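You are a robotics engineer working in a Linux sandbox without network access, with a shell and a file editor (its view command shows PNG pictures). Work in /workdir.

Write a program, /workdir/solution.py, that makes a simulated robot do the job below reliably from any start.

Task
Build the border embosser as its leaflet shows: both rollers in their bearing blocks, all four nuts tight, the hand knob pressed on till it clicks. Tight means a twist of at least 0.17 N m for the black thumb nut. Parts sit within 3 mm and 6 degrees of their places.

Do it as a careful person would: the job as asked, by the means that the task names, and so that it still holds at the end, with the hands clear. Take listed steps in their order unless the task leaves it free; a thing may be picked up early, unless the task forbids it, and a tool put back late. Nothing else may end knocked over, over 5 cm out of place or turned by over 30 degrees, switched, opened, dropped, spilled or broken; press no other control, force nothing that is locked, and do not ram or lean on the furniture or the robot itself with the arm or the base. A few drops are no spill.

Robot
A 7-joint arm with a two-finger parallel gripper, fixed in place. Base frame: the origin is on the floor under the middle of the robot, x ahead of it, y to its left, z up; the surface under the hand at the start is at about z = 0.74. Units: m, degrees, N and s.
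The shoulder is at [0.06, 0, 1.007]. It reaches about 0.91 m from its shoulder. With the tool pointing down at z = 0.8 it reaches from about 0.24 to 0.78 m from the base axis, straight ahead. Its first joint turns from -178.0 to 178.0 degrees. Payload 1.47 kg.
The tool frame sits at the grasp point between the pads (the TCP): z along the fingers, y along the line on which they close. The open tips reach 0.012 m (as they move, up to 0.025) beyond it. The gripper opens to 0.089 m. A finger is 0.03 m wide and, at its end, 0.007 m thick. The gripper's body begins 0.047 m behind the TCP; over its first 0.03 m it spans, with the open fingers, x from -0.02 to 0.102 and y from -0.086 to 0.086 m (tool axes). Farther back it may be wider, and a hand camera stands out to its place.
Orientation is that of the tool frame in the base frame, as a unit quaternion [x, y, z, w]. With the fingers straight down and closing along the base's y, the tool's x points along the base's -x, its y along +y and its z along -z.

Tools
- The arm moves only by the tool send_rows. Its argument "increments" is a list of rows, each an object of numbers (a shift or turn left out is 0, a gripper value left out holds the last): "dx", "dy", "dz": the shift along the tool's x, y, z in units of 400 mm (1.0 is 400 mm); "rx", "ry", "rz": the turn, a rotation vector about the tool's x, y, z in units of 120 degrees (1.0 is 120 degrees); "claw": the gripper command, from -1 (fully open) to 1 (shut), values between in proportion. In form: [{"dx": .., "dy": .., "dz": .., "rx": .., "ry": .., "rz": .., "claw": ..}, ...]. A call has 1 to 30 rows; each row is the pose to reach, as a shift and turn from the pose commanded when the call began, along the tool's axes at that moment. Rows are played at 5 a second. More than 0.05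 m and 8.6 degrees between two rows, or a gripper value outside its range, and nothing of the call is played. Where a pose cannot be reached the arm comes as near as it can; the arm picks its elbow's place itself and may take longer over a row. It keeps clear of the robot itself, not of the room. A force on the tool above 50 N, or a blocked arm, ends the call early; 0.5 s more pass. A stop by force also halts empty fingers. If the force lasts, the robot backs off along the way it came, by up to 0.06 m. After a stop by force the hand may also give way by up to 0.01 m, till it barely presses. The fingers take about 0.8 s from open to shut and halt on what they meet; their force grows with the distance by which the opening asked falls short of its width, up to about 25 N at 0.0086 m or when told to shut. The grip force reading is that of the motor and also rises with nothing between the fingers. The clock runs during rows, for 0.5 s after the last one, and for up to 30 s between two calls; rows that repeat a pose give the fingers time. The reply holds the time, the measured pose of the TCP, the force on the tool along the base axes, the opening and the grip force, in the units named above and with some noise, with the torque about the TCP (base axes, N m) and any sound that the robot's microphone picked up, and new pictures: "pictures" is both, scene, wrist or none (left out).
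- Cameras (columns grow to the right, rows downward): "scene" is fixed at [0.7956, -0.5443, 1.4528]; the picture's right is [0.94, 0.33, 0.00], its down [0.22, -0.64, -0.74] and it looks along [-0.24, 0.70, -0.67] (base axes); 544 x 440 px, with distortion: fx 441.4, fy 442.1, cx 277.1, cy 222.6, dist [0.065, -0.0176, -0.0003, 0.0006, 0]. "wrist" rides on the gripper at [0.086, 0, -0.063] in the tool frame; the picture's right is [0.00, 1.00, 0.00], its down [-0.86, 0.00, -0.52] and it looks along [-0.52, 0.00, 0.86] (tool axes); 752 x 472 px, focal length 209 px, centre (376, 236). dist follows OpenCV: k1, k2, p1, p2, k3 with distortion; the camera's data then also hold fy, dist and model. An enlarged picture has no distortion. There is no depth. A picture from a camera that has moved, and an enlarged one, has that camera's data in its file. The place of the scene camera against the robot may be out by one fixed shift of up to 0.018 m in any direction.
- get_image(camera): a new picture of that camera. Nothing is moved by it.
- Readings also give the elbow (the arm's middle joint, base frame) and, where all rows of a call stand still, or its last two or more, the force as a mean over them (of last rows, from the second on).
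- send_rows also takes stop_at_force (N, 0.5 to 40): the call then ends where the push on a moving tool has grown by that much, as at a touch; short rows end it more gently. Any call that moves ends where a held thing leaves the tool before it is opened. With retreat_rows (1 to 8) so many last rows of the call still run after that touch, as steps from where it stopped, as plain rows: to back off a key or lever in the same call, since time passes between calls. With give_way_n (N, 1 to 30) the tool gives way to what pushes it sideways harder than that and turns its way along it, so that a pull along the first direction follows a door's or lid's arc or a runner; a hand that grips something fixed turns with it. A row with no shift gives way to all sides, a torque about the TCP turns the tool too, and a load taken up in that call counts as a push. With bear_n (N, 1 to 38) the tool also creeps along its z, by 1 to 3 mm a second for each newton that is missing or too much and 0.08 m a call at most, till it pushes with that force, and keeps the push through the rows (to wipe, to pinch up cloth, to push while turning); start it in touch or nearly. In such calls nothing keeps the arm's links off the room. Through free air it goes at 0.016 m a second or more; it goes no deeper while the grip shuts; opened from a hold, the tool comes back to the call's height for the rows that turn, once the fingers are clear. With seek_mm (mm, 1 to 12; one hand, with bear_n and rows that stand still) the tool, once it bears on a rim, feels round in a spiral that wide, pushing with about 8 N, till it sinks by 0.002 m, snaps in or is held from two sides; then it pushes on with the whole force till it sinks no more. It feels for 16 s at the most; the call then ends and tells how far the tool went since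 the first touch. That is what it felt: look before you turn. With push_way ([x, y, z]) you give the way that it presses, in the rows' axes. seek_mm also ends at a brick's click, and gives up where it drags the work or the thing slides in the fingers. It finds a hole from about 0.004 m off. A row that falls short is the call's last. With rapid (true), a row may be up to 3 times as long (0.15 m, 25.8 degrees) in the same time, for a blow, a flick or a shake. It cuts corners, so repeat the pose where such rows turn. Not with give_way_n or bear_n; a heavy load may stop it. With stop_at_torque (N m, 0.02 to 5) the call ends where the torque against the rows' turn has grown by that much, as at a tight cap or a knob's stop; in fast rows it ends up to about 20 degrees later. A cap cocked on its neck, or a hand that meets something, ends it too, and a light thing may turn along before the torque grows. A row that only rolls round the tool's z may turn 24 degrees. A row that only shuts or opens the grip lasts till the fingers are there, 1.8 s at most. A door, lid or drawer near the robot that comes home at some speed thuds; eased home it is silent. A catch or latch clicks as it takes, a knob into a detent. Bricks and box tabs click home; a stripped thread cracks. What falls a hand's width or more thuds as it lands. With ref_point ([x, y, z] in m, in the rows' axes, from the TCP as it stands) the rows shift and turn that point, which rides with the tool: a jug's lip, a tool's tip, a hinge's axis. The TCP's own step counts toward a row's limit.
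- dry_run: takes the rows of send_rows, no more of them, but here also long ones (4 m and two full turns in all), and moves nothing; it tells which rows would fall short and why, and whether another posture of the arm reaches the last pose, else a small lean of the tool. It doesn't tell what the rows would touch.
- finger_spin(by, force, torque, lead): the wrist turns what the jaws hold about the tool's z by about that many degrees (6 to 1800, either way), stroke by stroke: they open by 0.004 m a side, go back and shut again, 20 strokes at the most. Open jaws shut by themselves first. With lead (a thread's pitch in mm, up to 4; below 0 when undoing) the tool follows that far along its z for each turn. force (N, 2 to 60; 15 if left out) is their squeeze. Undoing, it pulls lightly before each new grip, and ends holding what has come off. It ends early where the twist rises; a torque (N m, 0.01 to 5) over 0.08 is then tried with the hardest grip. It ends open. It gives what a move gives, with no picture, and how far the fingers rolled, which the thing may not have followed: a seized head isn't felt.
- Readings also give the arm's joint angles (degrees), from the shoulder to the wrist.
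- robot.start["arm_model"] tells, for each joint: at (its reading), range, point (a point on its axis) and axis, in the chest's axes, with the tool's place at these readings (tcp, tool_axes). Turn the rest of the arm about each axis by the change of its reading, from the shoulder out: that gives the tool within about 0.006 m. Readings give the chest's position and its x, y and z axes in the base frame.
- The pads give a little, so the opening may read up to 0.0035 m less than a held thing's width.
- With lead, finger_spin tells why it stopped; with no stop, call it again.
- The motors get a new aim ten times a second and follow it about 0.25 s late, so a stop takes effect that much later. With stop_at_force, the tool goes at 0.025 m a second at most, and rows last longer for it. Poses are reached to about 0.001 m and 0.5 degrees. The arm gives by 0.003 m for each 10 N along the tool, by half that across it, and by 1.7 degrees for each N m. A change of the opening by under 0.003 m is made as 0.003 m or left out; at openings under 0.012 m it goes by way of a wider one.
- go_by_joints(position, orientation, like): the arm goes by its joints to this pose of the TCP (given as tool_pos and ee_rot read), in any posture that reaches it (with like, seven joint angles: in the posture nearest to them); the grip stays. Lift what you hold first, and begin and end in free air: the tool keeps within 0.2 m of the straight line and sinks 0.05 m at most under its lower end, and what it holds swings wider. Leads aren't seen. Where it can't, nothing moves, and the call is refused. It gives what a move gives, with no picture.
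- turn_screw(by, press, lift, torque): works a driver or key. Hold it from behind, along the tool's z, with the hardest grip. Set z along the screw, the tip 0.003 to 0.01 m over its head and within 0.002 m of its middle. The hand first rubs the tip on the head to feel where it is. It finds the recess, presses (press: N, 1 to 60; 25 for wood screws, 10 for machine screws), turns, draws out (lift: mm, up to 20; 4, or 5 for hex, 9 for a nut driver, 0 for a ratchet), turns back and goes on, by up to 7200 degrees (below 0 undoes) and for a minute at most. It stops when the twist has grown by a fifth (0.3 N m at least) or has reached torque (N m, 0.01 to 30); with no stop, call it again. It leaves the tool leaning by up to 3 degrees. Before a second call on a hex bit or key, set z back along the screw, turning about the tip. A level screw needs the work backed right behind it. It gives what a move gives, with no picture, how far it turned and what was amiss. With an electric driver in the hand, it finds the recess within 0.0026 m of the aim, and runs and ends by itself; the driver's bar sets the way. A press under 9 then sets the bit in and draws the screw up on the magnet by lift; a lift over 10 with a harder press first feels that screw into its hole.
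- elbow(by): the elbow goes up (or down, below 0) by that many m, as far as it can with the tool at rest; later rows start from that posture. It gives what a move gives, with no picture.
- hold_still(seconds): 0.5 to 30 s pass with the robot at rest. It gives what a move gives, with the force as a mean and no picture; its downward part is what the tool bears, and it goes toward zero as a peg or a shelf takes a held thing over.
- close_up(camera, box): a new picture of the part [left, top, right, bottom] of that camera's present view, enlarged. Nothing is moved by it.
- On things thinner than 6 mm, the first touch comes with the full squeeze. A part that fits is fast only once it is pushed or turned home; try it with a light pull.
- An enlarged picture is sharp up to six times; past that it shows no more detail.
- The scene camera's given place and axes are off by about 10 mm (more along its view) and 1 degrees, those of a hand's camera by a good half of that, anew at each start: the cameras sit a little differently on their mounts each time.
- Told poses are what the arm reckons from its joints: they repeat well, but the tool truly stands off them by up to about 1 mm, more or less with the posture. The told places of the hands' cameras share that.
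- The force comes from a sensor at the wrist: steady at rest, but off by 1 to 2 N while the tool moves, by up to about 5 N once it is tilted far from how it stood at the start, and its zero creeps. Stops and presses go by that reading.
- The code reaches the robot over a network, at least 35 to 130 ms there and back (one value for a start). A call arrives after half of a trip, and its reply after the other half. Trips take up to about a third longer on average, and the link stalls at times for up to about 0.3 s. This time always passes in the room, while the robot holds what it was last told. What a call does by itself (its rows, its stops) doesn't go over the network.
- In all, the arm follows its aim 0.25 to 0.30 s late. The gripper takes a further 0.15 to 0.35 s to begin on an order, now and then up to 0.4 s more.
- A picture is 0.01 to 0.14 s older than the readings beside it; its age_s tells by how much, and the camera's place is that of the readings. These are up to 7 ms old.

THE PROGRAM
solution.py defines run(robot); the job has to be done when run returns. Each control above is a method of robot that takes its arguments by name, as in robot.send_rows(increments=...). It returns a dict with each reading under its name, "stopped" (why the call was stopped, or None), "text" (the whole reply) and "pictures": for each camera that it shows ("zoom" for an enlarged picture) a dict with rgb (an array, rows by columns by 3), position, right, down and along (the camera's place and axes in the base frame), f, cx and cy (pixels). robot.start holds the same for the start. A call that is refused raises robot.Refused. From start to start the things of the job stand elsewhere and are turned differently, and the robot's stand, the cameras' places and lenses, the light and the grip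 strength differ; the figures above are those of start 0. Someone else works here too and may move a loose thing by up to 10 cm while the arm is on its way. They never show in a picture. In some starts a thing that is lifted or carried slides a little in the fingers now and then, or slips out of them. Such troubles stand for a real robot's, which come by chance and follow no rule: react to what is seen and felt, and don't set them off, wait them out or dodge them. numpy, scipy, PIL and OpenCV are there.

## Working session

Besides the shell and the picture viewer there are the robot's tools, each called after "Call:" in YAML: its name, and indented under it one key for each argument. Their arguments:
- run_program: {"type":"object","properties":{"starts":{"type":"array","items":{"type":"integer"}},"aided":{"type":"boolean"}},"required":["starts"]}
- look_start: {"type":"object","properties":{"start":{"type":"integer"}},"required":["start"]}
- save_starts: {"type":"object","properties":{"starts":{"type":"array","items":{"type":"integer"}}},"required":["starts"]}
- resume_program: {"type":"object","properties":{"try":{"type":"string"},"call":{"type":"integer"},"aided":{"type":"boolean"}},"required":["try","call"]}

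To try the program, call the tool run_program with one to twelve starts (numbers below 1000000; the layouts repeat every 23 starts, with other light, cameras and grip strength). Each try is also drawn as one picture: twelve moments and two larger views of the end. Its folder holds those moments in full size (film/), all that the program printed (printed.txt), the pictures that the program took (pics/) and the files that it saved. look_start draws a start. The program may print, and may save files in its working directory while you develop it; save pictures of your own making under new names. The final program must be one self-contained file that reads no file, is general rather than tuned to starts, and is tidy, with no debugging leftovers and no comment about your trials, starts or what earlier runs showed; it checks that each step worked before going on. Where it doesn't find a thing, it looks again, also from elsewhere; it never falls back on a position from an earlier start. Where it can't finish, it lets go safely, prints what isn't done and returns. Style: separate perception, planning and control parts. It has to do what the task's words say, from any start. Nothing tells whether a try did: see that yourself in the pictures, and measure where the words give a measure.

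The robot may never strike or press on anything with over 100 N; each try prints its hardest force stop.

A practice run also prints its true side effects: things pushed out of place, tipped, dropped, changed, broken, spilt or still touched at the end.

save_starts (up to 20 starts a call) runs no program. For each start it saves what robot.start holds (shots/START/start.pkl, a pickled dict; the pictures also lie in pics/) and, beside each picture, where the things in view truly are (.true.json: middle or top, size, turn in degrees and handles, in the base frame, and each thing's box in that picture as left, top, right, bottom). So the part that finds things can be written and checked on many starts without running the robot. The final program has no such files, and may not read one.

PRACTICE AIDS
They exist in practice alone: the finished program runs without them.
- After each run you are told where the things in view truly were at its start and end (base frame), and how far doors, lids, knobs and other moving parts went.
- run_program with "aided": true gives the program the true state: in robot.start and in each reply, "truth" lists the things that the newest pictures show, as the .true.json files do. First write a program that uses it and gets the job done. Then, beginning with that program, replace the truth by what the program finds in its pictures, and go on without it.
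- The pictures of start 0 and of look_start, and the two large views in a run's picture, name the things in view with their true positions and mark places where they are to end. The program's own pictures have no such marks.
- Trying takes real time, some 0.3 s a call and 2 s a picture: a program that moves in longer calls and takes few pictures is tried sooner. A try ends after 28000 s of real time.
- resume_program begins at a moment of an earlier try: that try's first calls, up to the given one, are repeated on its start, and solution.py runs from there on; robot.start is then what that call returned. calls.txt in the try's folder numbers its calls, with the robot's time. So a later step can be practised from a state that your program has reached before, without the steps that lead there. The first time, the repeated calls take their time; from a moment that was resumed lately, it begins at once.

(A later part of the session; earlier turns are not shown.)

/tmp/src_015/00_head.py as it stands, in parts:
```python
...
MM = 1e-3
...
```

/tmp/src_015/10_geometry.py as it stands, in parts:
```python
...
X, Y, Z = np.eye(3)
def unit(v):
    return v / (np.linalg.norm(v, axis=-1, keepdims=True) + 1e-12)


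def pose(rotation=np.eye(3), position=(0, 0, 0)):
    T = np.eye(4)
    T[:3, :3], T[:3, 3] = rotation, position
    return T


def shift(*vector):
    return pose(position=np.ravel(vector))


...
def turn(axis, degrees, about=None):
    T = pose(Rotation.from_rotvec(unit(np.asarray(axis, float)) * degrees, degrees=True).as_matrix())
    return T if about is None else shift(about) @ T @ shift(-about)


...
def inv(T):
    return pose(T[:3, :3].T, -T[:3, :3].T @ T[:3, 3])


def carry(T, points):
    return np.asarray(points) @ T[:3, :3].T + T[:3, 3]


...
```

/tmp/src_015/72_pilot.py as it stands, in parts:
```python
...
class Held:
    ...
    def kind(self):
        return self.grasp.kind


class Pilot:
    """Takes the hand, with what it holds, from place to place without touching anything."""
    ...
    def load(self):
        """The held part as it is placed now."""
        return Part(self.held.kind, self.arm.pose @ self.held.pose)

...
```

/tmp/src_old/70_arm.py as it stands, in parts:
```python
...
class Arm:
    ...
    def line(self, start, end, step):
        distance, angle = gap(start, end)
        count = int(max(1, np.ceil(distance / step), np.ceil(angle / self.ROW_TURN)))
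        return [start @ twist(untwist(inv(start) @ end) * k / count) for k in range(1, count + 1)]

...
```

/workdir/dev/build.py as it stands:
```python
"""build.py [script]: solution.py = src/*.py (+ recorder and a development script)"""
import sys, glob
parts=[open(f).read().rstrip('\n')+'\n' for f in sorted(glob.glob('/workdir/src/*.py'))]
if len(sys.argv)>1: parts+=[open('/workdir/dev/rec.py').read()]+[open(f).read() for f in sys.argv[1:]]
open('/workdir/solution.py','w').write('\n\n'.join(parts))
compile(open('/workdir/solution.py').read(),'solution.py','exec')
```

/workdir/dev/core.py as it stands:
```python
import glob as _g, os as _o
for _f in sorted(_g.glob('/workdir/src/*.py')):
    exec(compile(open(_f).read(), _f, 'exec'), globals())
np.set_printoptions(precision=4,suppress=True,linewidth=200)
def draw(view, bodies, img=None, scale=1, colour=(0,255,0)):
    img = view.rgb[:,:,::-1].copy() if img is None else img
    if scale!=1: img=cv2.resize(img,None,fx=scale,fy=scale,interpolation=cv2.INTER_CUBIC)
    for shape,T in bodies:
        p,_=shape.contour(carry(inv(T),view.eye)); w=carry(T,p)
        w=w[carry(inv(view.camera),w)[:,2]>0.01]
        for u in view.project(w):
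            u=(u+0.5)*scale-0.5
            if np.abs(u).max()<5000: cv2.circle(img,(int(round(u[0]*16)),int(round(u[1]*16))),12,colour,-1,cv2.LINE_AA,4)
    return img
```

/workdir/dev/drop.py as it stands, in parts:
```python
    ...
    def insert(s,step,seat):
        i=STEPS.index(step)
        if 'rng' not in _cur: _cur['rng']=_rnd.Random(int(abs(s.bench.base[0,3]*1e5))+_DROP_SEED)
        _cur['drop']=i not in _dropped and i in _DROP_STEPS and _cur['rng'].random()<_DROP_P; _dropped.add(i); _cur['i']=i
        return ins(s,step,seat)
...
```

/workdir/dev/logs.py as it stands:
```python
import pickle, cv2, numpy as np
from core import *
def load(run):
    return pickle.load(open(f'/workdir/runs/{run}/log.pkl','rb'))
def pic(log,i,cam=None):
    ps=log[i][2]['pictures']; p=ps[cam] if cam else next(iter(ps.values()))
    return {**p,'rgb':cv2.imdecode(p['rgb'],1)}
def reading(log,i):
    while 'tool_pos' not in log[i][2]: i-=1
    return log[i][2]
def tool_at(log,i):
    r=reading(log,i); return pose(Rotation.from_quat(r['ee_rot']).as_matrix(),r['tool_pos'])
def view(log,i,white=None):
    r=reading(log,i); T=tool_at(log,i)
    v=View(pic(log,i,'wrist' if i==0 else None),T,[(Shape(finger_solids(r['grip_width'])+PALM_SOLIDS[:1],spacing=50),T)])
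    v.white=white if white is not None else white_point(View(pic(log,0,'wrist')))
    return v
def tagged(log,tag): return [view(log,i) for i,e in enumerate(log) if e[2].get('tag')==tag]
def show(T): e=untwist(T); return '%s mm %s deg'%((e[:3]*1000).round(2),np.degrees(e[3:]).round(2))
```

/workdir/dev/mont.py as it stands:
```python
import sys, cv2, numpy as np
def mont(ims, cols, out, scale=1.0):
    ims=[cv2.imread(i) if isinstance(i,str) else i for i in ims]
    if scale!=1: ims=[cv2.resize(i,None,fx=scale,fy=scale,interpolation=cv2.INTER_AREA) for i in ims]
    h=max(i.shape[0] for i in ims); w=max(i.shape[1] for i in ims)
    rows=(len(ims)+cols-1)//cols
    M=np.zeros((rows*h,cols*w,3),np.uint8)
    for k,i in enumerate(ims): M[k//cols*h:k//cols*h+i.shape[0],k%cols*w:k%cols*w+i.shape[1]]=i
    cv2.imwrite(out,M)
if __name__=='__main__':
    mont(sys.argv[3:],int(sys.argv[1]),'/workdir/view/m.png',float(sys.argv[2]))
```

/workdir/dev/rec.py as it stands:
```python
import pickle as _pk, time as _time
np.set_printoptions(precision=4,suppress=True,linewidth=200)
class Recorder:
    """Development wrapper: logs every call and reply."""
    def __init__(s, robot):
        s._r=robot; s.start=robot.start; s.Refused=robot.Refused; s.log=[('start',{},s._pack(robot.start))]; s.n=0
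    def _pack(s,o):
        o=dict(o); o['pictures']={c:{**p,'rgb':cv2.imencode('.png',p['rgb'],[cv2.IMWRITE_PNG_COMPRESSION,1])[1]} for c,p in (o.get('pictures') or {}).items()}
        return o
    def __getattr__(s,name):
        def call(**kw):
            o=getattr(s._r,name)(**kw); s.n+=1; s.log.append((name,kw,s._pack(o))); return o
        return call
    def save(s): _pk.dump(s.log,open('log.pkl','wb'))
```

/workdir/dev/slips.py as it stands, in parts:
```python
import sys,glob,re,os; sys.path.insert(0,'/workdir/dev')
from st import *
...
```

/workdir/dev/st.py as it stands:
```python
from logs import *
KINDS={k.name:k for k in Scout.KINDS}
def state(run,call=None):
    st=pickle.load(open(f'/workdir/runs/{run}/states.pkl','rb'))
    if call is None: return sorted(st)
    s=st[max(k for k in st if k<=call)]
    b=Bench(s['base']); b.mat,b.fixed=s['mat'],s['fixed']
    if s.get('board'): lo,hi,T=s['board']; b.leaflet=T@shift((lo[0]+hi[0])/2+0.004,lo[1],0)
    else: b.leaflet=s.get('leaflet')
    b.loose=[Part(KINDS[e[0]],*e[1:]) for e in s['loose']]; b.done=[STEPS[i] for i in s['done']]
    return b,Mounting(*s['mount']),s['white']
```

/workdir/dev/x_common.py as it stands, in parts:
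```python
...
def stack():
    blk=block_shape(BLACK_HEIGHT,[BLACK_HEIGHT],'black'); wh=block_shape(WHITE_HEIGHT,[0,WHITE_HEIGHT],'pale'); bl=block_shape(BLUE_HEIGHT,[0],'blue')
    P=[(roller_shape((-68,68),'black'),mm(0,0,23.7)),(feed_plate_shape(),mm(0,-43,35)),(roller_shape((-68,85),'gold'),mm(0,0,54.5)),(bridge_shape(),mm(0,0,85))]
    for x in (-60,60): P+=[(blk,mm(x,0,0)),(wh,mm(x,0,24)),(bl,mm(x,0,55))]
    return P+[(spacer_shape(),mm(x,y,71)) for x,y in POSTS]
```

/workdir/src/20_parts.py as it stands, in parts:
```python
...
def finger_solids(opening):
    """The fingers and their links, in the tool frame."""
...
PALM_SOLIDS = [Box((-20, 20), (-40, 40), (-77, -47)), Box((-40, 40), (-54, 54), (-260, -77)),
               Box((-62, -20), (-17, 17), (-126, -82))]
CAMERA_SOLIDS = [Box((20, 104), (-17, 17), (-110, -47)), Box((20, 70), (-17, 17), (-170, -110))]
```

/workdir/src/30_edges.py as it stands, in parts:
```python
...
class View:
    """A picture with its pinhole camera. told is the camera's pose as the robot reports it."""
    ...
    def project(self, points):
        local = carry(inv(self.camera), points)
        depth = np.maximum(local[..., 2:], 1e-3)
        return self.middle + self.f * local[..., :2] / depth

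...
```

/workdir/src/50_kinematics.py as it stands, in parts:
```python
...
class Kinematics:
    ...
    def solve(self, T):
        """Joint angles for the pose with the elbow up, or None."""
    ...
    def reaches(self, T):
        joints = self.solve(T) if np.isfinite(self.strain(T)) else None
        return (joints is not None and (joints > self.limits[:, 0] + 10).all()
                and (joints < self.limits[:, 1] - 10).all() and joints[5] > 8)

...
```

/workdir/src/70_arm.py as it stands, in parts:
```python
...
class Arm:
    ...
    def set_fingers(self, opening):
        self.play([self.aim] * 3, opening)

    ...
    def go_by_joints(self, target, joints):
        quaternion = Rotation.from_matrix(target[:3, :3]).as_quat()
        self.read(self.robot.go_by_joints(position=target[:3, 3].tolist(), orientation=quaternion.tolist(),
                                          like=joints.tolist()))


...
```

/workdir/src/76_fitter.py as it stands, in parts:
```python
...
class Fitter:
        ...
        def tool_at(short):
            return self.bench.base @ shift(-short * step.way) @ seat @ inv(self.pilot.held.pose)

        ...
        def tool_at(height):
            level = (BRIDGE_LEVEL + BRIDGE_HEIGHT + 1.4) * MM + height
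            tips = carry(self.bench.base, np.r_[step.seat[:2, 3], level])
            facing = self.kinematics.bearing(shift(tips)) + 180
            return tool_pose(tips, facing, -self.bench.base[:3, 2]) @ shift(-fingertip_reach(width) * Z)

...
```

View /workdir/view/a.png

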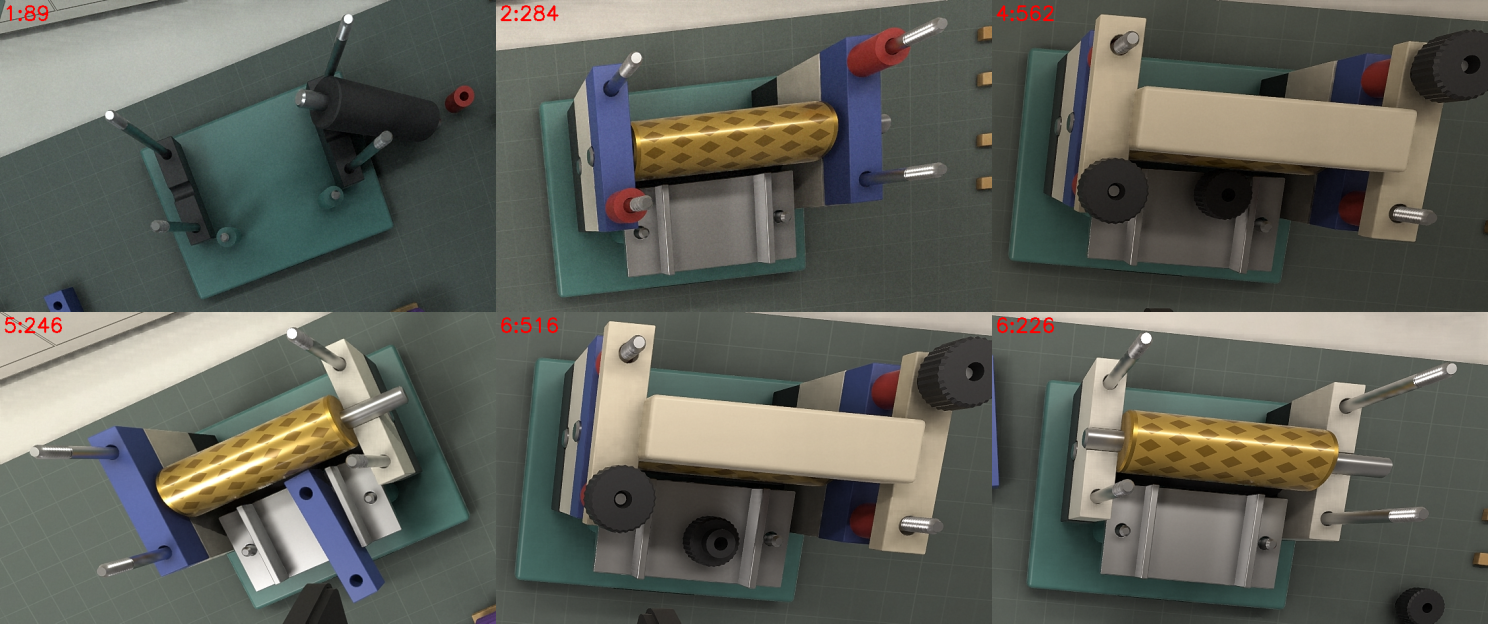

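```bash
cd /workdir && f() { sed 's/  */ /g; s/the force on the tool changed.*| heard//' runs/023_start$1/trace.txt | grep -v "stock: turned" | awk -v a=$2 -v b=$3 '$1>=a && $1<=b' | cut -c1-${4:-170}; }; echo == 6; f 6 219 275; echo == 6b; f 6 509 600 | grep -v " base "; echo == 4; f 4 555 590 | grep -v " base "; python3 - <<'EOF'
import sys; sys.path.insert(0,'dev')
from st import *
for run,c,name in (('2',289,'spacer'),('1',90,'rubber'),('6',227,'blue'),('6',350,'spacer'),('5',150,'white')):
    log=load('023_start'+run); b,m,w=state('023_start'+run,c)
    print(run,c,[( (carry(inv(b.base),np.array(t['centre']))*1000).round().tolist(),t['tilt']) for t in log[c][2].get('truth',[]) if name in t['name']],[ (carry(inv(b.base),p.middle)*1000).round().tolist() for p in b.loose if name in p.kind.name])
EOF
```

```text
== 6
 220 387 stop: None | heard thud F [ 0.4 -0.14 0.01] w 0.0245
 222 390 !! travel Setback the blue bearing block slipped out of the fingers
 222 390 STEP 7 blue bearing block rss 264
 226 393 base [ 0.6 -0.2 -0.5] [-0.2 0. 0. ] 0.82 z 759.4
 226 393 seat None
 230 398 stock [('blue ', 0.91, [-195.0, -74.0, -6.0], 0), ('blue ', 0.81, [-122.0, 17.0, -6.0], 0)]
 230 398 take [-122. 17. -6.] cost 8 lean 0/0 roll -4/-2 [ 0. 0. 29.]
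 232 407 go_round (unwind) [ 47.9 30.9 2.3 100.1 -3.4 47.9 -0.7]
 237 417 stop: stopped in row 6: the force on the tool passed its limit at 50 N (the readings are from after the stop); the c | heard None F [0.2 0.2 0.3] w 0.0285
 237 417 !! travel Setback the arm did not get to where it was sent
 237 417 STEP 7 blue bearing block rss 264
 241 421 base [-0.1 0.5 0.2] [0.4 0. 0.1] 0.80 z 759.5
 241 421 seat None
 241 421 take [-195. -74. -6.] cost 9 lean 0/0 roll 13/-2 [ 0. 0. 29.]
 243 425 look_again ('0.91', '[-0.1 -0.4 0.9] [ 0. -0. -0.2]')
 247 432 held w 16.0 [ 0.2 0.1 -0.5]
 250 434 base [-0.2 -0.5 -0.2] [-0.2 -0.2 -0.1] 0.83 z 759.3
 250 434 in hand [ 0.5 -0.4 0.8] [-0.5 0.1 -0. ] [ 0.6 -0.2 0.8] 0.89
 257 444 inserted [-0.3 -0.1 11.4] [-0.2 -0.1 0. ] [ 0.4 -0.1 -0.1] [ 41.3 24.9 1.9 102.9 -0.2 52.2 -1.8]
 262 448 base [-0.5 -0.1 0.5] [0.1 0.3 0. ] 0.82 z 759.9
 262 448 seat ('0.85', '[0.3 0.5 0.4] [ 0.3 -0.7 -0.5]')
 262 448 STEP 8 blue bearing block rss 264
 262 448 take [-121. 17. -7.] cost 9 lean 0/0 roll -4/-14 [ 0. 0. 29.]
 263 451 stop: stopped in row 8: the force on the tool passed its limit at 50 N (the readings are from after the stop); the c | heard None F [ 0.4 -0.4 1. ] w 0.0285
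 264 453 go_round (unwind) [45.4 31.4 5. 99. -4.4 49.3 -0.4]
 268 461 stop: stopped in row 12: the force on the tool passed its limit at 50 N (the readings are from after the stop); the | heard None F [0.3 0.5 0.7] w 0.0285
 269 463 stop: stopped in row 6: the force on the tool passed its limit at 50 N (the readings are from after the stop); the c | heard None F [ 0.4 -0.1 0.8] w 0.0285
 269 463 !! travel Setback the arm did not get to where it was sent
 269 463 STEP 8 blue bearing block rss 264
 269 463 take [-121. 17. -7.] cost 14 lean 0/0 roll -3/-13 [ 0. -14. 29.]
 271 465 look_again None
 271 465 !! take Setback the blue bearing block is not where it was
 271 465 STEP 8 blue bearing block rss 264
 275 470 stock [('blue ', 0.89, [-219.0, 34.0, -7.0], 0), ('blue ', 0.0, [-61.0, 5.0, 5.0], 66), ('blue ', 0.0, [-59.0, -29.0, -5.0], 97), ('blue ', 0.0, [-20.0, -3.0, 4.
 275 470 take [-219. 34. -7.] cost 9 lean 0/0 roll 7/-14 [ 0. 0. 29.]
== 6b
 512 1176 !! travel Setback the thumb nut slipped out of the fingers
 512 1176 STEP 16 thumb nut rss 281
 516 1179 seat None
 520 1184 stock [('thumb', 0.15, [81.0, -5.0, 9.0], 90), ('thumb', 0.0, [139.0, 75.0, -0.0], 72), ('thumb', 0.0, [157.0, 81.0, -13.0], 64), ('thumb', 0.0, [-136.0, -13.0,
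 520 1184 !! nudge thumb nut
 520 1184 !! carry_out Setback the thumb nut could not be taken as it lay
 520 1184 STEP 16 thumb nut rss 303
 524 1214 seat None
 528 1219 stock [('thumb', 0.11, [79.0, -15.0, 3.0], 66), ('thumb', 0.1, [156.0, 121.0, -4.0], 49), ('thumb', 0.04, [-92.0, 26.0, -1.0], 90), ('thumb', 0.0, [169.0, 95.0,
 532 1232 stock [('thumb', 0.14, [80.0, -2.0, 5.0], 90), ('thumb', 0.0, [149.0, 74.0, 1.0], 41), ('thumb', 0.0, [158.0, 84.0, -12.0], 49), ('thumb', 0.0, [126.0, 66.0, -2
 536 1246 stock [('thumb', 0.69, [-160.0, -334.0, -1.0], 90), ('thumb', 0.4, [33.0, -387.0, 0.0], 90), ('thumb', 0.33, [-1.0, -310.0, -7.0], 90), ('thumb', 0.26, [-57.0, 
 536 1246 take [ 397. -222. -10.] cost 1 lean 0/0 roll 7/-17 [ 0. 0. 28.]
 538 1261 look_again ('0.87', '[ 0.8 -0.4 -0.3] [0. 0. 0.]')
 542 1268 held w 24.8 [ 1.4 0.3 -0.5]
 545 1273 in hand [1.9 0.6 1.6] [ 1.4 -2.4 0. ] [1.1 0.1 1.5] 0.91
 550 1280 stop: stopped in row 2:  None F [ 2. 1. -0.8] w 0.0248
 551 1281 inserted [-0.2 0.1 6.2] [ 0. 0.1 -0.1] [ 1.84 1. -0.8 ] [ 37.4 25.4 7.2 97.3 -4.5 54.7 -13.5]
 556 1285 seat ('0.84', '[-0. 0.5 6.5] [-0.1 0.1 0. ]')
 559 1308 spin (360, 0.24, np.float64(0.3)) 360.0 3 [ 60.1 29. -20.3 92.7 10.7 60.2 173.7] [-0.05, 0.22, 0.0]
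 561 1349 spin (360, 0.24, np.float64(0.3)) 360.0 4 [ 81.4 37.8 -49.3 91.9 30.9 64.4 14.4] [-0.01, 0.19, 0.0]
 563 1370 spin (360, 0.24, np.float64(0.3)) 360.0 3 [ 79.7 36.9 -46.9 91.2 28.7 64.7 162.6] [-0.01, 0.21, -0.01]
 565 1410 spin (360, 0.24, np.float64(0.3)) 360.0 4 [ 82.7 38.6 -51.3 91.7 32.4 65.3 13.9] [-0.09, 0.19, 0.0]
 567 1431 spin (360, 0.24, np.float64(0.3)) 360.0 3 [ 81.7 37.6 -49.5 92. 30.7 64.4 161.6] [-0.02, 0.18, 0.0]
 569 1470 spin (360, 0.24, np.float64(0.3)) 360.0 4 [ 82.2 37.7 -50. 92.5 31.1 63.8 14.7] [-0.03, 0.2, 0.0]
 571 1485 stop: the twist at the wrist rose to the torque asked for | heard None F [ 1.17 0.41 -0.54] w 0.0365
 571 1485 spin (360, 0.24, np.float64(0.14234442469388142)) 17.0 2 [ 78.7 35.5 -45.1 92.3 27.2 63.4 6.6] [-0.06, 0.17, 0.01]
 574 1486 seat ('0.86', '[0. 0.2 0.2] [-0.1 -0.1 0. ]')
 574 1486 STEP 17 thumb nut rss 306
 574 1486 take [-159. -334. -0.] cost 47 lean 40/50 roll -25/-15 [-13. 0. 22.]
 577 1492 look_again None
 577 1492 !! take Setback the thumb nut is not where it was
 577 1492 STEP 17 thumb nut rss 306
 581 1500 stock [('thumb', 0.61, [42.0, -529.0, -13.0], 90), ('thumb', 0.47, [-338.0, -528.0, -37.0], 90), ('thumb', 0.24, [-336.0, -525.0, -17.0], 90), ('thumb', 0.23, [
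 581 1500 !! nudge thumb nut
 581 1500 !! carry_out Setback the thumb nut could not be taken as it lay
 581 1500 STEP 17 thumb nut rss 306
 586 1523 go_round (unwind) [ 71.3 -99.7 -3.1 159.3 -16.1 113.6 40.2]
 590 1535 go_round: long travel 9 [ -15.4 -106.2 -5.6 164.3 -25.6 104.1 41. ]
 593 1540 stock [('thumb', 0.75, [174.0, -350.0, -20.0], 49), ('thumb', 0.66, [181.0, -364.0, 14.0], 49), ('thumb', 0.3, [-30.0, -429.0, 9.0], 90), ('thumb', 0.24, [31.0,
 593 1540 !! nudge thumb nut
 593 1540 !! carry_out Setback the thumb nut could not be taken as it lay
 593 1540 STEP 17 thumb nut rss 306
 597 1549 stock [('thumb', 0.58, [-9.0, -400.0, 1.0], 49), ('thumb', 0.42, [77.0, -498.0, 2.0], 130)]
 597 1549 take [ -9. -400. 1.] cost 57 lean 21/70 roll 13/89 [-13. 0. 25.]
 599 1571 look_again None
 599 1571 !! take Setback the thumb nut is not where it was
== 4
 558 1352 !! travel Setback the thumb nut slipped out of the fingers
 558 1352 STEP 16 thumb nut rss 308
 562 1357 seat None
 566 1362 stock [('thumb', 0.75, [-54.0, 102.0, -11.0], 180), ('thumb', 0.42, [-134.0, 218.0, -0.0], 90), ('thumb', 0.11, [79.0, 21.0, 0.0], 66), ('thumb', 0.08, [79.0, -
 566 1362 take [-54. 102. -11.] cost 87 lean 50/40 roll 81/-34 [ 10. 0. -14.]
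 568 1397 look_again ('0.87', '[-1.3 -0.1 -0.4] [ 0. -0. 0.]')
 570 1400 stop: stopped in row 8:  None F [-3.4 1. 1.3] w 0.0332
 572 1403 !! take Setback the fingers met something beside the thumb nut
 572 1403 STEP 16 thumb nut rss 312
 576 1409 seat None
 576 1409 take [-53. 103. -11.] cost 64 lean 10/10 roll -69/-5 [ 7. 0. -15.]
 578 1443 look_again ('0.90', '[1.2 0.4 0.4] [-0. 0. 0.]')
 580 1445 stop: stopped in row 2:  None F [-0.3 1.8 2.9] w 0.0313
 582 1447 !! take Setback the fingers met something beside the thumb nut
 582 1447 STEP 16 thumb nut rss 312
 587 1454 seat None
 587 1454 !! nudge thumb nut
 587 1454 !! carry_out Setback the thumb nut could not be taken as it lay
2 289 [([400.0, -155.0, -10.0], 25), ([-60.0, -27.0, 77.0], 0), ([-43.0, 34.0, 6.0], 180), ([60.0, 29.0, 77.0], 0)] [[384.0, -150.0, -0.0]]
1 90 [([90.0, 1.0, 26.0], 122)] []
6 227 [([-122.0, 17.0, -6.0], 0), ([-194.0, -74.0, -6.0], 0)] [[-195.0, -74.0, -6.0]]
6 350 [([-60.0, -28.0, 78.0], 0), ([319.0, -129.0, -7.0], 0), ([60.0, 29.0, 78.0], 0), ([93.0, 60.0, -7.0], 90)] [[318.0, -129.0, -6.0]]
5 150 [([-61.0, -1.0, 39.0], 0), ([-4.0, -15.0, 54.0], 0)] []
```

```bash
cd /workdir && python3 - <<'EOF'
import sys; sys.path.insert(0,'dev')
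from st import *
run='023_start6'; log=load(run); b,m,w=state(run,237)
for i in list(range(229,238))+list(range(261,271)):
    r=log[i][2]
    if 'tool_pos' in r:
        T=inv(b.base)@tool_at(log,i)
        print(i,log[i][0],len(log[i][1].get('increments',[])),(T[:3,3]*1000).round(1),T[:3,0].round(2),T[:3,2].round(2),r['ft_force'],r['moment'],r['joint angles'],str(r.get('stopped'))[:50])
print(log[237][2]['text'][:700])
print([(t['name'][:5],(carry(inv(b.base),np.array(t['centre']))*1000).round().tolist(),t['yaw']) for t in log[237][2]['truth'] if 'blue' in t['name']])
print([(t['name'][:5],(carry(inv(b.base),np.array(t['centre']))*1000).round().tolist(),t['yaw']) for t in log[269][2]['truth'] if 'blue' in t['name']])
EOF
```

```text
229 send_rows 7 [-191.3  -64.1  160.2] [-0.2   0.88  0.42] [-0.09  0.41 -0.91] [0.7, 0.1, 0.1] [-0.02, 0.08, 0.06] [47.7, -1.4, 10.0, 136.6, 0.1, 19.8, -0.1] None
231 send_rows 10 [-123.3   18.9   61.8] [-0.14  0.99  0.01] [ 0.02  0.02 -1.  ] [-2.0, 0.0, 9.1] [-0.35, -0.52, -0.06] [47.9, 31.3, 2.2, 99.2, -3.0, 49.0, -1.3] None
232 send_rows 6 [-123.2   17.8   61. ] [-0.14  0.99  0.02] [ 0.02  0.03 -1.  ] [-4.9, -1.9, 17.9] [-0.58, -1.07, -0.3] [47.9, 30.9, 2.3, 100.1, -3.4, 47.9, -0.7] None
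233 send_rows 10 [-117.1   19.7  268.9] [-0.14  0.99  0.  ] [-0.01  0.   -1.  ] [0.9, 0.3, -0.1] [-0.04, 0.14, 0.0] [45.0, 22.6, 4.6, 77.4, -1.2, 80.1, -3.2] None
234 send_rows 4 [-152.7 -109.5  280. ] [-0.07  1.    0.  ] [-0.  0. -1.] [0.7, -0.1, 0.1] [0.01, 0.11, 0.0] [46.9, -3.2, 7.1, 108.4, 0.7, 74.8, 4.6] None
235 go_by_joints 0 [-153.1 -110.2  279.8] [-0.07  1.   -0.  ] [-0. -0. -1.] [0.7, -0.4, 0.0] [0.06, 0.13, 0.0] [46.9, -3.2, 7.1, 108.4, 0.7, 74.9, 4.7] None
236 send_rows 12 [-122.1   19.9   62.4] [-0.13  0.99  0.01] [ 0.02  0.02 -1.  ] [-1.8, 0.0, 9.4] [-0.33, -0.49, -0.07] [49.7, 31.4, 0.1, 98.9, -1.7, 49.1, -1.8] None
237 send_rows 6 [-121.2   14.3   64.5] [-0.13  0.99  0.  ] [-0.  0. -1.] [0.2, 0.2, 0.3] [-0.06, 0.05, -0.02] [48.3, 30.6, 1.1, 99.6, -0.2, 50.0, -3.3] stopped in row 6: the force on the tool passed its
263 send_rows 8 [-122.7   16.3   63.4] [-0.14  0.99 -0.  ] [ 0. -0. -1.] [0.4, -0.4, 1.0] [0.0, 0.09, -0.04] [45.0, 31.3, 5.2, 98.7, -3.3, 50.5, -1.5] stopped in row 8: the force on the tool passed its
264 send_rows 6 [-123.9   18.7   62.1] [-0.14  0.99  0.01] [ 0.01  0.01 -1.  ] [-0.9, -0.7, 9.0] [-0.31, -0.42, -0.09] [45.4, 31.4, 5.0, 99.0, -4.4, 49.3, -0.4] None
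265 send_rows 10 [-122.    17.4  274.4] [-0.14  0.99  0.  ] [ 0.    0.01 -1.  ] [0.5, 0.0, -0.3] [0.0, 0.08, 0.0] [43.9, 22.1, 7.1, 77.3, -2.7, 80.6, -2.1] None
266 send_rows 4 [-157.3 -111.1  279.9] [-0.07  1.    0.  ] [-0.  0. -1.] [0.8, -0.1, -0.3] [0.02, 0.11, 0.01] [45.1, -3.4, 9.4, 108.6, 0.9, 74.7, 5.0] None
267 go_by_joints 0 [-158.1 -110.3  280.1] [-0.07  1.    0.  ] [-0.  0. -1.] [0.4, 0.1, -0.3] [0.01, 0.07, -0.01] [45.1, -3.1, 9.4, 108.3, 0.9, 74.8, 5.1] None
268 send_rows 12 [-121.1   17.5   64. ] [-0.15  0.99  0.01] [ 0.01  0.01 -1.  ] [0.3, 0.5, 0.7] [-0.08, 0.02, -0.01] [42.8, 31.2, 7.6, 99.0, -5.7, 49.9, -0.3] stopped in row 12: the force on the tool passed it
269 send_rows 6 [-123.1   15.3   63.2] [-0.14  0.99 -0.  ] [ 0.01  0.   -1.  ] [0.4, -0.1, 0.8] [-0.01, 0.05, -0.01] [42.7, 31.2, 7.9, 99.1, -5.5, 50.2, 0.2] stopped in row 6: the force on the tool passed its
270 send_rows 6 [-123.8   30.2   55.3] [-0.14  0.99 -0.  ] [ 0. -0. -1.] [0.3, -0.2, -0.2] [0.04, 0.05, 0.0] [42.7, 34.6, 8.1, 94.9, -5.8, 51.1, 0.2] None
time_s: 417.1
tool_pos: [0.4392, 0.4411, 0.8241]
ee_rot: [0.897, 0.443, -0.002, -0.003]
ft_force: [0.2, 0.2, 0.3]
moment: [-0.06, 0.05, -0.02]
grip_width: 0.0285
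grip_force: 0.1
joint angles: [48.3, 30.6, 1.1, 99.6, -0.2, 50.0, -3.3]
elbow: [0.1891, 0.146, 1.2331]
joints allow a turn about the tool's z of: [210.0, -200.0]
chest position: [0.0001, 0.0, 1.007]
chest axes: [[1.0, 0.0, 0.0], [0.0, 1.0, 0.0], [0.0, 0.0, 1.0]]
stops so far: 1, the hardest at 50 N
stopped in row 6: the force on the tool passed its limit at 50 N (the readings are from after the stop); the commanded pose is now the measured one
[('blue ', [-176.0, 26.0, -6.0], -40.0), ('blue ', [-195.0, -73.0, -6.0], -45.0)]
[('blue ', [-220.0, 34.0, -6.0], -39.0), ('blue ', [-60.0, 1.0, 63.0], -45.0)]
```

```bash
cd /workdir && cat > dev/hand.py <<'EOF'
def run(robot):
    r=Recorder(robot); p=Pilot(r); arm=p.arm
    cam=View(robot.start['pictures']['scene'])
    pos=np.array([0.55,-0.2,1.15]); to=unit(cam.eye-pos)
    for name,sign in (('back',-1),('side',0)):
        if sign: x=sign*to; z=unit(-Z-(-Z@x)*x); T=pose(np.array([x,np.cross(z,x),z]).T,pos)
        else:
            y=to; z=unit(-Z-(-Z@y)*y); T=pose(np.array([np.cross(y,z),y,z]).T,pos)
            if not p.kinematics.reaches(T): T=T@turn(Z,180)
        j=p.kinematics.solve(T); print(name,j,p.kinematics.reaches(T))
        try: arm.go_by_joints(T,j)
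        except Exception as e: print(e); continue
        for w in ((0.0889,0.072,0.058,0.037,0.028,0.0) if sign else (0.028,)):
            arm.set_fingers(w)
            c=cam.project(carry(arm.pose,np.array([0,0,-.06]))); h=np.array([118,95])
            r.close_up(camera='scene',box=np.round(np.r_[c-h,c+h]).astype(int).tolist())
    r.save()
EOF
python3 dev/build.py dev/hand.py
```

```text
(no output)
```

Call:
run_program:
  starts: [0]
  aided: true

```text
start 0: the program ran to its end; ended at 19 s after 16 calls; force stops 0; side effects: none; picture: runs/024_start0/film.png
truly, at the start (base frame, m): black bearing block middle [0.287, 0.517, 0.752], turned -88.0 degrees; black bearing block middle [0.396, 0.502, 0.758], turned -65.0 degrees; white bearing block middle [0.456, 0.456, 0.761], turned -45.0 degrees; white bearing block middle [0.363, 0.397, 0.761], turned 92.0 degrees; blue bearing block middle [0.59, 0.547, 0.748], turned 41.0 degrees; blue bearing block middle [0.468, 0.255, 0.754], turned 149.0 degrees; black rubber roller middle [0.838, 0.088, 0.761], turned -135.0 degrees; gold pattern roller middle [0.794, 0.033, 0.761], turned -136.0 degrees; silver feed plate middle [0.466, 0.133, 0.761], turned 33.0 degrees; cream bridge middle [0.304, 0.304, 0.762], turned -45.0 degrees; red spacer middle [0.665, 0.035, 0.753], turned -45.0 degrees; red spacer middle [0.725, 0.03, 0.753], turned -160.0 degrees; red spacer middle [0.685, -0.129, 0.753], turned -168.0 degrees; red spacer middle [0.772, -0.119, 0.753], turned 102.0 degrees; black thumb nut middle [0.615, -0.014, 0.753], turned -45.0 degrees; black thumb nut middle [0.73, -0.05, 0.753], turned -16.0 degrees
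truly, at the end (base frame, m): black bearing block middle [0.287, 0.517, 0.752], turned -88.0 degrees; black bearing block middle [0.396, 0.502, 0.758], turned -65.0 degrees; white bearing block middle [0.456, 0.456, 0.761], turned -45.0 degrees; white bearing block middle [0.363, 0.397, 0.761], turned 92.0 degrees; blue bearing block middle [0.59, 0.547, 0.748], turned 41.0 degrees; blue bearing block middle [0.468, 0.255, 0.754], turned 149.0 degrees; black rubber roller middle [0.838, 0.088, 0.761], turned -135.0 degrees; gold pattern roller middle [0.794, 0.033, 0.761], turned -136.0 degrees; silver feed plate middle [0.466, 0.133, 0.761], turned 33.0 degrees; cream bridge middle [0.304, 0.304, 0.762], turned -45.0 degrees; red spacer middle [0.665, 0.035, 0.753], turned -45.0 degrees; red spacer middle [0.725, 0.03, 0.753], turned -160.0 degrees; red spacer middle [0.685, -0.129, 0.753], turned -168.0 degrees; red spacer middle [0.772, -0.119, 0.753], turned 102.0 degrees; black thumb nut middle [0.615, -0.014, 0.753], turned -45.0 degrees; black thumb nut middle [0.73, -0.05, 0.753], turned -16.0 degrees
back [ -15.2413  -10.9475    0.8144  110.7443  -27.1465   54.7147 -129.0712] False
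side [-15.2376 -10.9573   0.8164 110.7611 -27.1507  54.711  -39.0614] True
```

```bash
cd /workdir && cat > dev/handview.py <<'EOF'
import sys; sys.path.insert(0,'/workdir/dev')
from logs import *
from mont import mont
log=load('024_start0'); ims=[]
off=np.array([float(a) for a in sys.argv[1:4]])*MM
for i,e in enumerate(log):
    if e[0]!='close_up': continue
    v=View(pic(log,i)); T=tool_at(log,i); w=reading(log,i)['grip_width']
    if not ims: T0=T
    v.camera=shift(T0[:3,:3]@off)@v.camera
    side=abs(T[:3,1]@unit(v.eye-T[:3,3]))>0.7
    s=4; u,z=np.meshgrid(np.arange(-100,100,1/s),np.arange(-130,35,1/s))
    P=np.stack([u,0*u,z] if side else [0*u,u,z],-1)*MM
    px=v.project(carry(T,P)).astype(np.float32)
    im=cv2.remap((255*(v.rgb/255.)**0.5).astype(np.uint8)[:,:,::-1].copy(),px[...,0],px[...,1],cv2.INTER_LINEAR)
    for b in finger_solids(w)+PALM_SOLIDS+CAMERA_SOLIDS:
        k=0 if side else 1
        cv2.rectangle(im,(int((b.low[k]/MM+100)*s),int((b.low[2]/MM+130)*s)),(int((b.high[k]/MM+100)*s),int((b.high[2]/MM+130)*s)),(0,255,0),1)
    for t in range(-100,100,10): cv2.line(im,((t+100)*s,0),((t+100)*s,12 if t%50 else 30),(0,0,255),2)
    cv2.putText(im,'%.0f'%(w*1000),(5,640),0,1.3,(0,0,255),2); ims.append(im)
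mont([ims[k] for k in (0,2,3,4,5,6)],3,'/workdir/view/a.png',0.8)
EOF
python3 dev/handview.py 0 0 0
```

```text
(no output)
```

View /workdir/view/a.png

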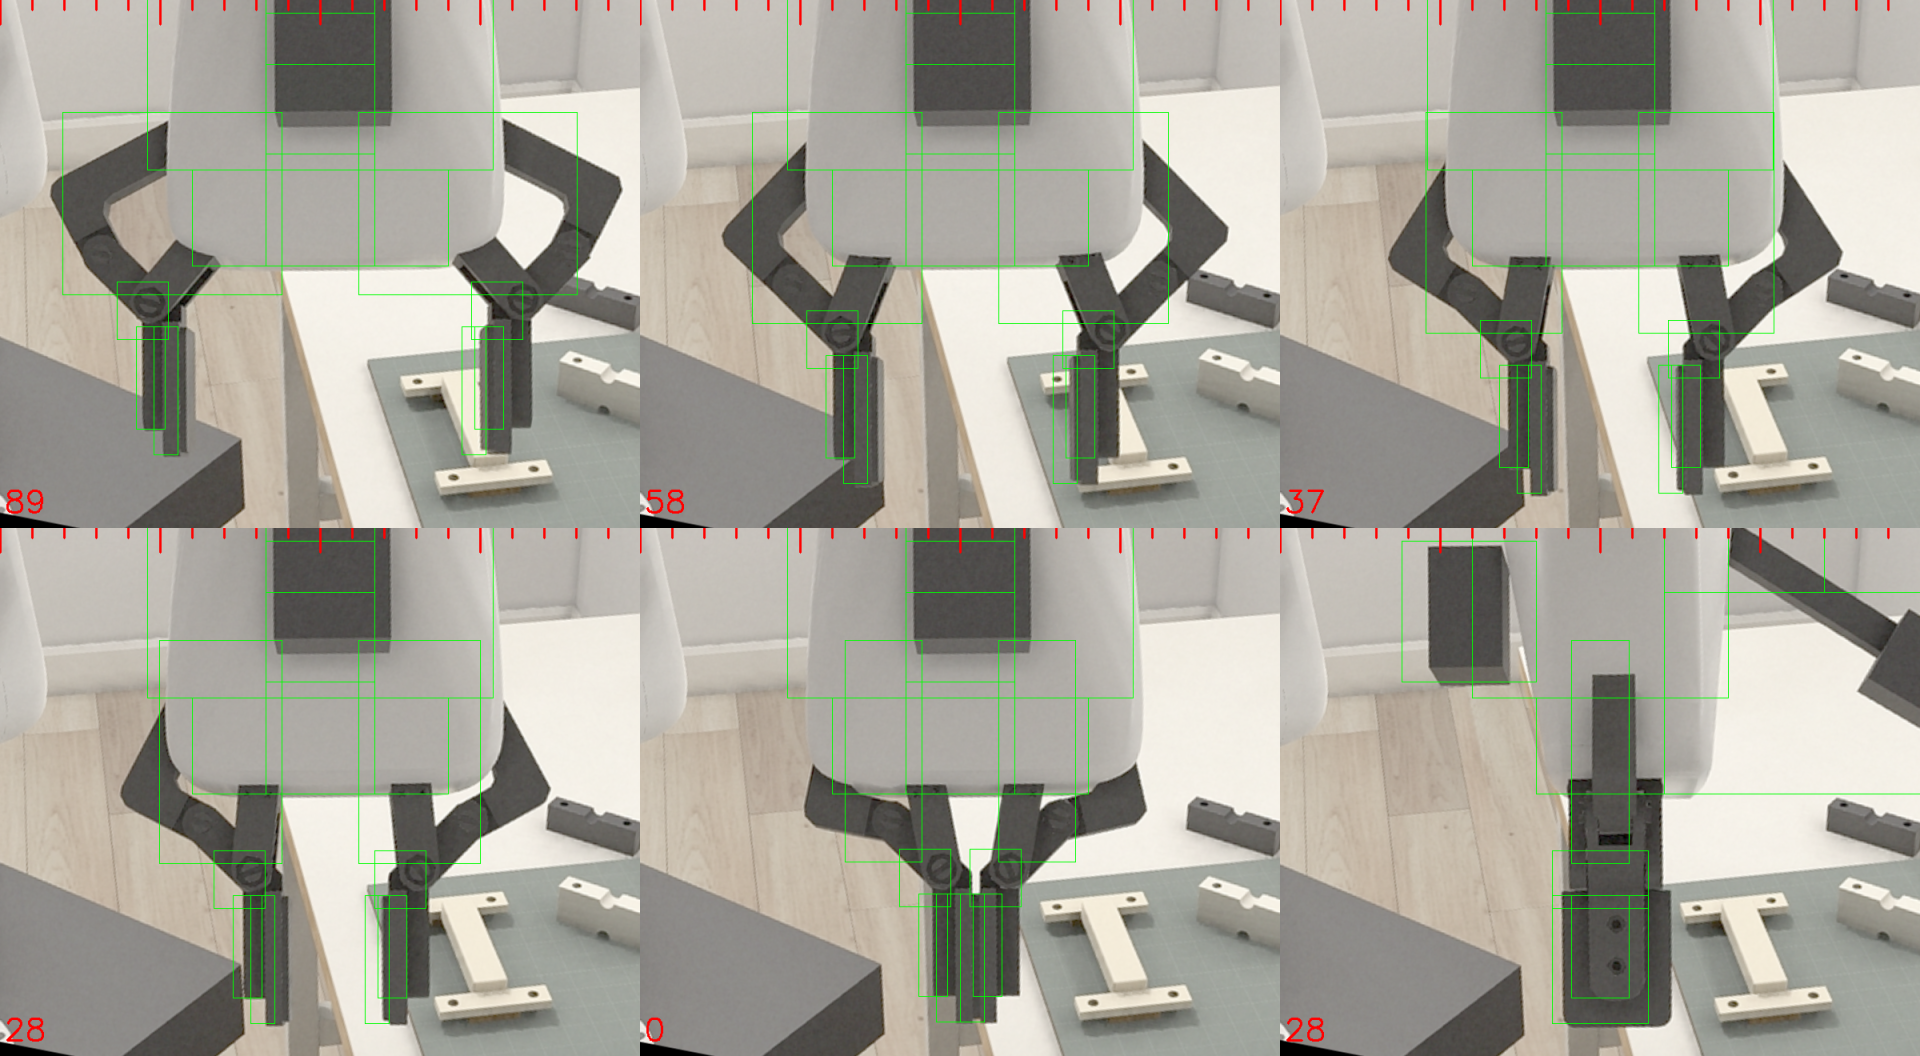

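```bash
cd /workdir && f() { sed 's/  */ /g; s/the force on the tool changed.*| heard//; s/np.float64//' runs/023_start$1/trace.txt | grep -v "stock: turned" | awk -v a=$2 -v b=$3 '$1>=a && $1<=b' | cut -c1-${4:-150}; }; n=$(grep "did not get tight" runs/023_start3/trace.txt | head -1 | awk '{print $1}'); f 3 $((n-32)) $((n+12)) 200; echo; f 3 118 215 | head -50; cat dev/t6.py
```

```text
 540 1270 held w 24.4 [-0.4 -0.5 0.5]
 543 1274 base [ 0.7 -0.6 -0.4] [-0.2 -0.2 0.2] 0.74 z 758.8
 543 1274 in hand [0.3 0. 0.5] [0.1 0.2 0. ] [ 0.3 -0. 0.5] 0.87
 550 1283 stop: stopped in row 2:  None F [-0.5 0.6 0.8] w 0.0244
 551 1285 inserted [0.5 0.2 6.5] [-0.2 -0.1 -0.1] [-0.64 -0.08 0.71] [ 22.4 27. 20. 96.2 -10.6 58.4 -18.9]
 556 1289 base [-0. 0.1 -0.3] [ 0.2 -0. 0.1] 0.76 z 758.5
 556 1289 seat ('0.84', '[-0.3 0.5 5.8] [-0.2 0.1 -0. ]')
 559 1322 spin (360, 0.24, (0.3)) 360.0 4 [25.4 26.3 16.1 96.4 -7.6 57.8 5.1] [0.04, -0.07, 0.03]
 561 1352 spin (360, 0.24, (0.3)) 360.0 4 [25.6 26.5 15.9 96.2 -7.7 58. 5. ] [0.07, -0.07, 0.02]
 563 1383 spin (360, 0.24, (0.3)) 360.0 4 [25.5 26.2 16. 96.7 -7.7 57.5 4.4] [0.01, -0.05, 0.03]
 565 1414 spin (360, 0.24, (0.3)) 360.0 4 [25.5 26.6 16. 96.2 -7.4 58. 4.8] [0.07, -0.08, 0.03]
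 567 1443 spin (360, 0.24, (0.3)) 360.0 4 [26. 26.7 15.6 96.1 -8.2 58.1 5.7] [0.11, -0.03, 0.03]
 569 1480 stop: it turns too hard, or the strokes slip, at about 0.23 N m | heard None F [-0.57 -0.26 0.24] w 0.0357
 569 1480 spin (360, 0.24, (0.24505475949186525)) 340.0 5 [24.4 26.7 17.3 96.3 -8.6 58. -3.7] [0.04, -0.06, 0.03]
 570 1481 !! carry_out Setback the thumb nut did not get tight
 570 1481 STEP 16 thumb nut rss 268
 574 1484 base [ 0.3 0.1 -0.3] [-0.3 0.1 0.1] 0.73 z 758.1
 574 1484 seat ('0.85', '[-0.4 0.7 0.1] [-0.2 -0.5 0. ]')
 577 1501 stop: the twist at the wrist rose to the torque asked for | heard None F [-0.22 -0.33 0.24] w 0.0363
 577 1501 spin (360, 0.24, (0.04176574759520574)) 10.0 2 [25.6 26.9 16.2 95.7 -8.4 58.7 21.4] [0.06, 0.01, 0.01]
 580 1502 base [-0.5 -0.2 0.4] [ 0.3 -0.2 -0.1] 0.70 z 758.5
 580 1502 seat ('0.81', '[-0.3 0.6 0.1] [-0.5 0.2 -0. ]')
 580 1502 STEP 17 thumb nut rss 268
 580 1502 take [ 439. -189. -11.] cost 12 lean 8/0 roll 58/-39 [ 0. 0. 28.]
 582 1508 look_again ('0.86', '[0.5 0.6 1.3] [ 7.6 -0.2 0. ]')

 121 234 !! travel Setback the white bearing block slipped out of the fingers
 121 234 STEP 4 white bearing block rss 264
 125 237 base [ 0.1 0.2 -0.1] [-0. -0.1 0.2] 0.63 z 758.4
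 125 237 seat None
 129 244 stock [('white', 0.82, [-270.0, -72.0, 4.0], 0), ('white', 0.21, [6.0, 83.0, -4.0], 5), ('white', 0.08, [-145.0, -8.0, -5.0], 93), ('white', 
 133 252 stock [('white', 0.84, [-269.0, -71.0, 4.0], 0), ('white', 0.38, [-40.0, 67.0, -6.0], 77), ('white', 0.13, [193.0, -225.0, -7.0], 94), ('whit
 137 262 stock [('white', 0.46, [213.0, 293.0, -13.0], 72), ('white', 0.44, [-280.0, 233.0, -11.0], 102), ('white', 0.43, [219.0, 274.0, -0.0], 114), 
 141 272 stock [('white', 0.82, [-270.0, -72.0, 2.0], 0), ('white', 0.49, [-354.0, -198.0, -9.0], 9), ('white', 0.12, [-235.0, -195.0, -9.0], 98), ('w
 145 282 stock [('white', 0.82, [-269.0, -72.0, 3.0], 0), ('white', 0.59, [-285.0, -222.0, -5.0], 75), ('white', 0.43, [249.0, -295.0, -19.0], 72), ('
 149 292 stock [('white', 0.38, [15.0, 93.0, -5.0], 90), ('white', 0.26, [-246.0, 301.0, 11.0], 17), ('white', 0.2, [-167.0, 107.0, -8.0], 105), ('whi
 153 302 stock [('white', 0.82, [-270.0, -72.0, 2.0], 0), ('white', 0.53, [-67.0, -249.0, -21.0], 82), ('white', 0.47, [-284.0, -223.0, -11.0], 81), (
 153 302 take [-270. -72. 2.] cost 1 lean 0/0 roll 16/-7 [ 0. 0. 44.]
 155 308 look_again ('0.83', '[-0.2 -0.9 1.7] [ 0. -0. -0.1]')
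 159 315 held w 16.0 [-0.1 -0.1 -0.3]
 162 318 base [-0.8 0.2 1.1] [ 0. 0.2 -0.3] 0.75 z 759.5
 162 318 in hand [-0.1 0.1 1.1] [ 0. -0.1 0.3] [-0.2 0.1 1.1] 0.83
 169 329 stop: stopped in row 7:  None F [ 0.3 -0.4 0.6] w 0.016
 171 331 stop: stopped in row 4:  None F [-0.1 -0.4 0.4] w 0.016
 172 333 SEEK from [-59.8 0. 54.8]
 173 350 SEEK to [-59.5 -1.1 54.7] bow: [0.1639, 0.1429, 1.2462] joints allow a turn about the tool's z of: [210.0, -170.0] the tool went since the fi
 178 356 base [-0.4 -0.9 -0.1] [ 0. -0.1 0.7] 0.75 z 759.4
 178 356 in hand [ 0.2 -0. 0.4] [-0.2 0.2 -0.7] [0.3 0.1 0.4] 0.77
 185 366 stop: stopped in row 7:  None F [ 0.4 -0.5 0.6] w 0.016
 187 369 stop: stopped in row 4:  None F [ 0.1 -0.5 0.5] w 0.016
 188 370 SEEK from [-59.9 0.3 54.6]
 189 387 SEEK to [-60.9 -2.3 54.2] bow: [0.1659, 0.1381, 1.2481] joints allow a turn about the tool's z of: [220.0, -170.0] the tool went since the fi
 193 392 base [-1.3 -1.6 -0. ] [-0. 0.1 1.1] 0.74 z 759.4
 193 392 in hand [ 0. 0.1 -0.7] [ 0.5 -0.3 0.3] [-0.1 -0.2 -0.7] 0.77
 198 400 stop: stopped in row 7:  None F [ 0.2 -0.5 0.9] w 0.016
 200 403 stop: stopped in row 4:  None F [-0.1 -0.3 0.6] w 0.016
 201 404 SEEK from [-60.2 0.1 54.9]
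 202 421 SEEK to [-60.7 -2.3 54.6] 168, 0.131, 1.2511] joints allow a turn about the tool's z of: [220.0, -170.0] the tool went since the first touch:
 206 426 base [-1.3 -1.2 0. ] [-0. 0.1 0.8] 0.75 z 759.5
 206 426 in hand [-0.1 -0.1 -0.6] [ 0. -0.2 0.1] [-0.2 -0.1 -0.6] 0.82
 213 436 stop: stopped in row 7:  None F [-0.5 -0.5 0.7] w 0.016
 215 438 stop: stopped in row 4:  None F [-0.4 -0.4 0.7] w 0.016
"""Monte Carlo: displace / drop the next part, see whether a plan exists"""
from st import *
import time,sys,collections
rng=np.random.default_rng(int(sys.argv[1])); N=int(sys.argv[2])
runs=['014_start3','014_start4','014_start6']+['015_start%d'%s for s in (0,1,2,7,8,9)]
class Stop(Exception): pass
starts={}
for r in runs:
    st=pickle.load(open(f'/workdir/runs/{r}/states.pkl','rb')); starts[r]=next(v['start'] for v in st.values() if v['start'])
tally=collections.Counter()
for n in range(N):
    r=runs[rng.integers(len(runs))]; calls=state(r); b,m,w=state(r,calls[rng.integers(len(calls))])
    K=Kinematics(starts[r]); step=STEPS[len(b.done)]; kind=step.kind
    if not b.loose_of(kind): continue
    part=b.loose_of(kind)[rng.integers(len(b.loose_of(kind)))]; obs=b.obstacles(part)
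    for _ in range(200):
        d=rng.uniform(0.0,0.1); a=rng.uniform(0,360); place=part.middle+d*carry(turn(Z,a),X)
        ri=0 if rng.random()<0.5 else rng.integers(len(kind.rests))
        if kind is BRIDGE: ri=0
        place[2]=b.mat_level if b.within_mat(place)>-0.005 else b.table_level
        T=kind.resting(kind.rests[ri],rng.uniform(0,360),place); q=Part(kind,T)
        room=kind.shape.distance(carry(inv(T),obs.points)).min()
        if room>0 and not b.over_base(q.points).any() and b.before_leaflet(q.points).all() and carry(inv(b.base),place)[1]>-0.27: break
    part.pose=T
    job=Job.__new__(Job); job.pilot=type('P',(),dict(bench=b,kinematics=K,arm=None))(); job.fitter=Fitter(job.pilot,None)
    def take(p,g,t): p.pose=t.end; raise Stop('shift')
    def nudge(p):
        li=min(b.within_mat(p.middle),0.03); o=plan_nudge(K,b.obstacles(p),p,lambda x:b.within_mat(x)>=li)
        raise Stop('nudge %.0f'%(gap(*o)[0]*1000) if o else 'NONE')
    job.fitter.take,job.fitter.nudge=take,nudge
    B=b.base; goal=Goal([B@step.seat@E for E in kind.equivalents(15)],B[:3,:3]@step.way,step.fall,B[:3,:3]@step.lead_in)
    t0=time.time(); res='direct'
    where=(carry(inv(B),part.middle)[:2]*1000).round()
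    for k in range(4):
        if job.plans([part],goal): break
        try: job.shift_over(part,goal)
        except Stop as e: res=str(e) if k==0 else res+'+'+str(e)
        if not res.endswith('shift'): break
    tally[res.split()[0]]+=1
    if res not in('direct','shift') or time.time()-t0>60: print(r,len(b.done),kind.name,'rest',ri,where,'r %.2f room %.0f'%(np.hypot(*place[:2]),room*1000),res,'%.0fs'%(time.time()-t0),flush=True)
print(tally)
```

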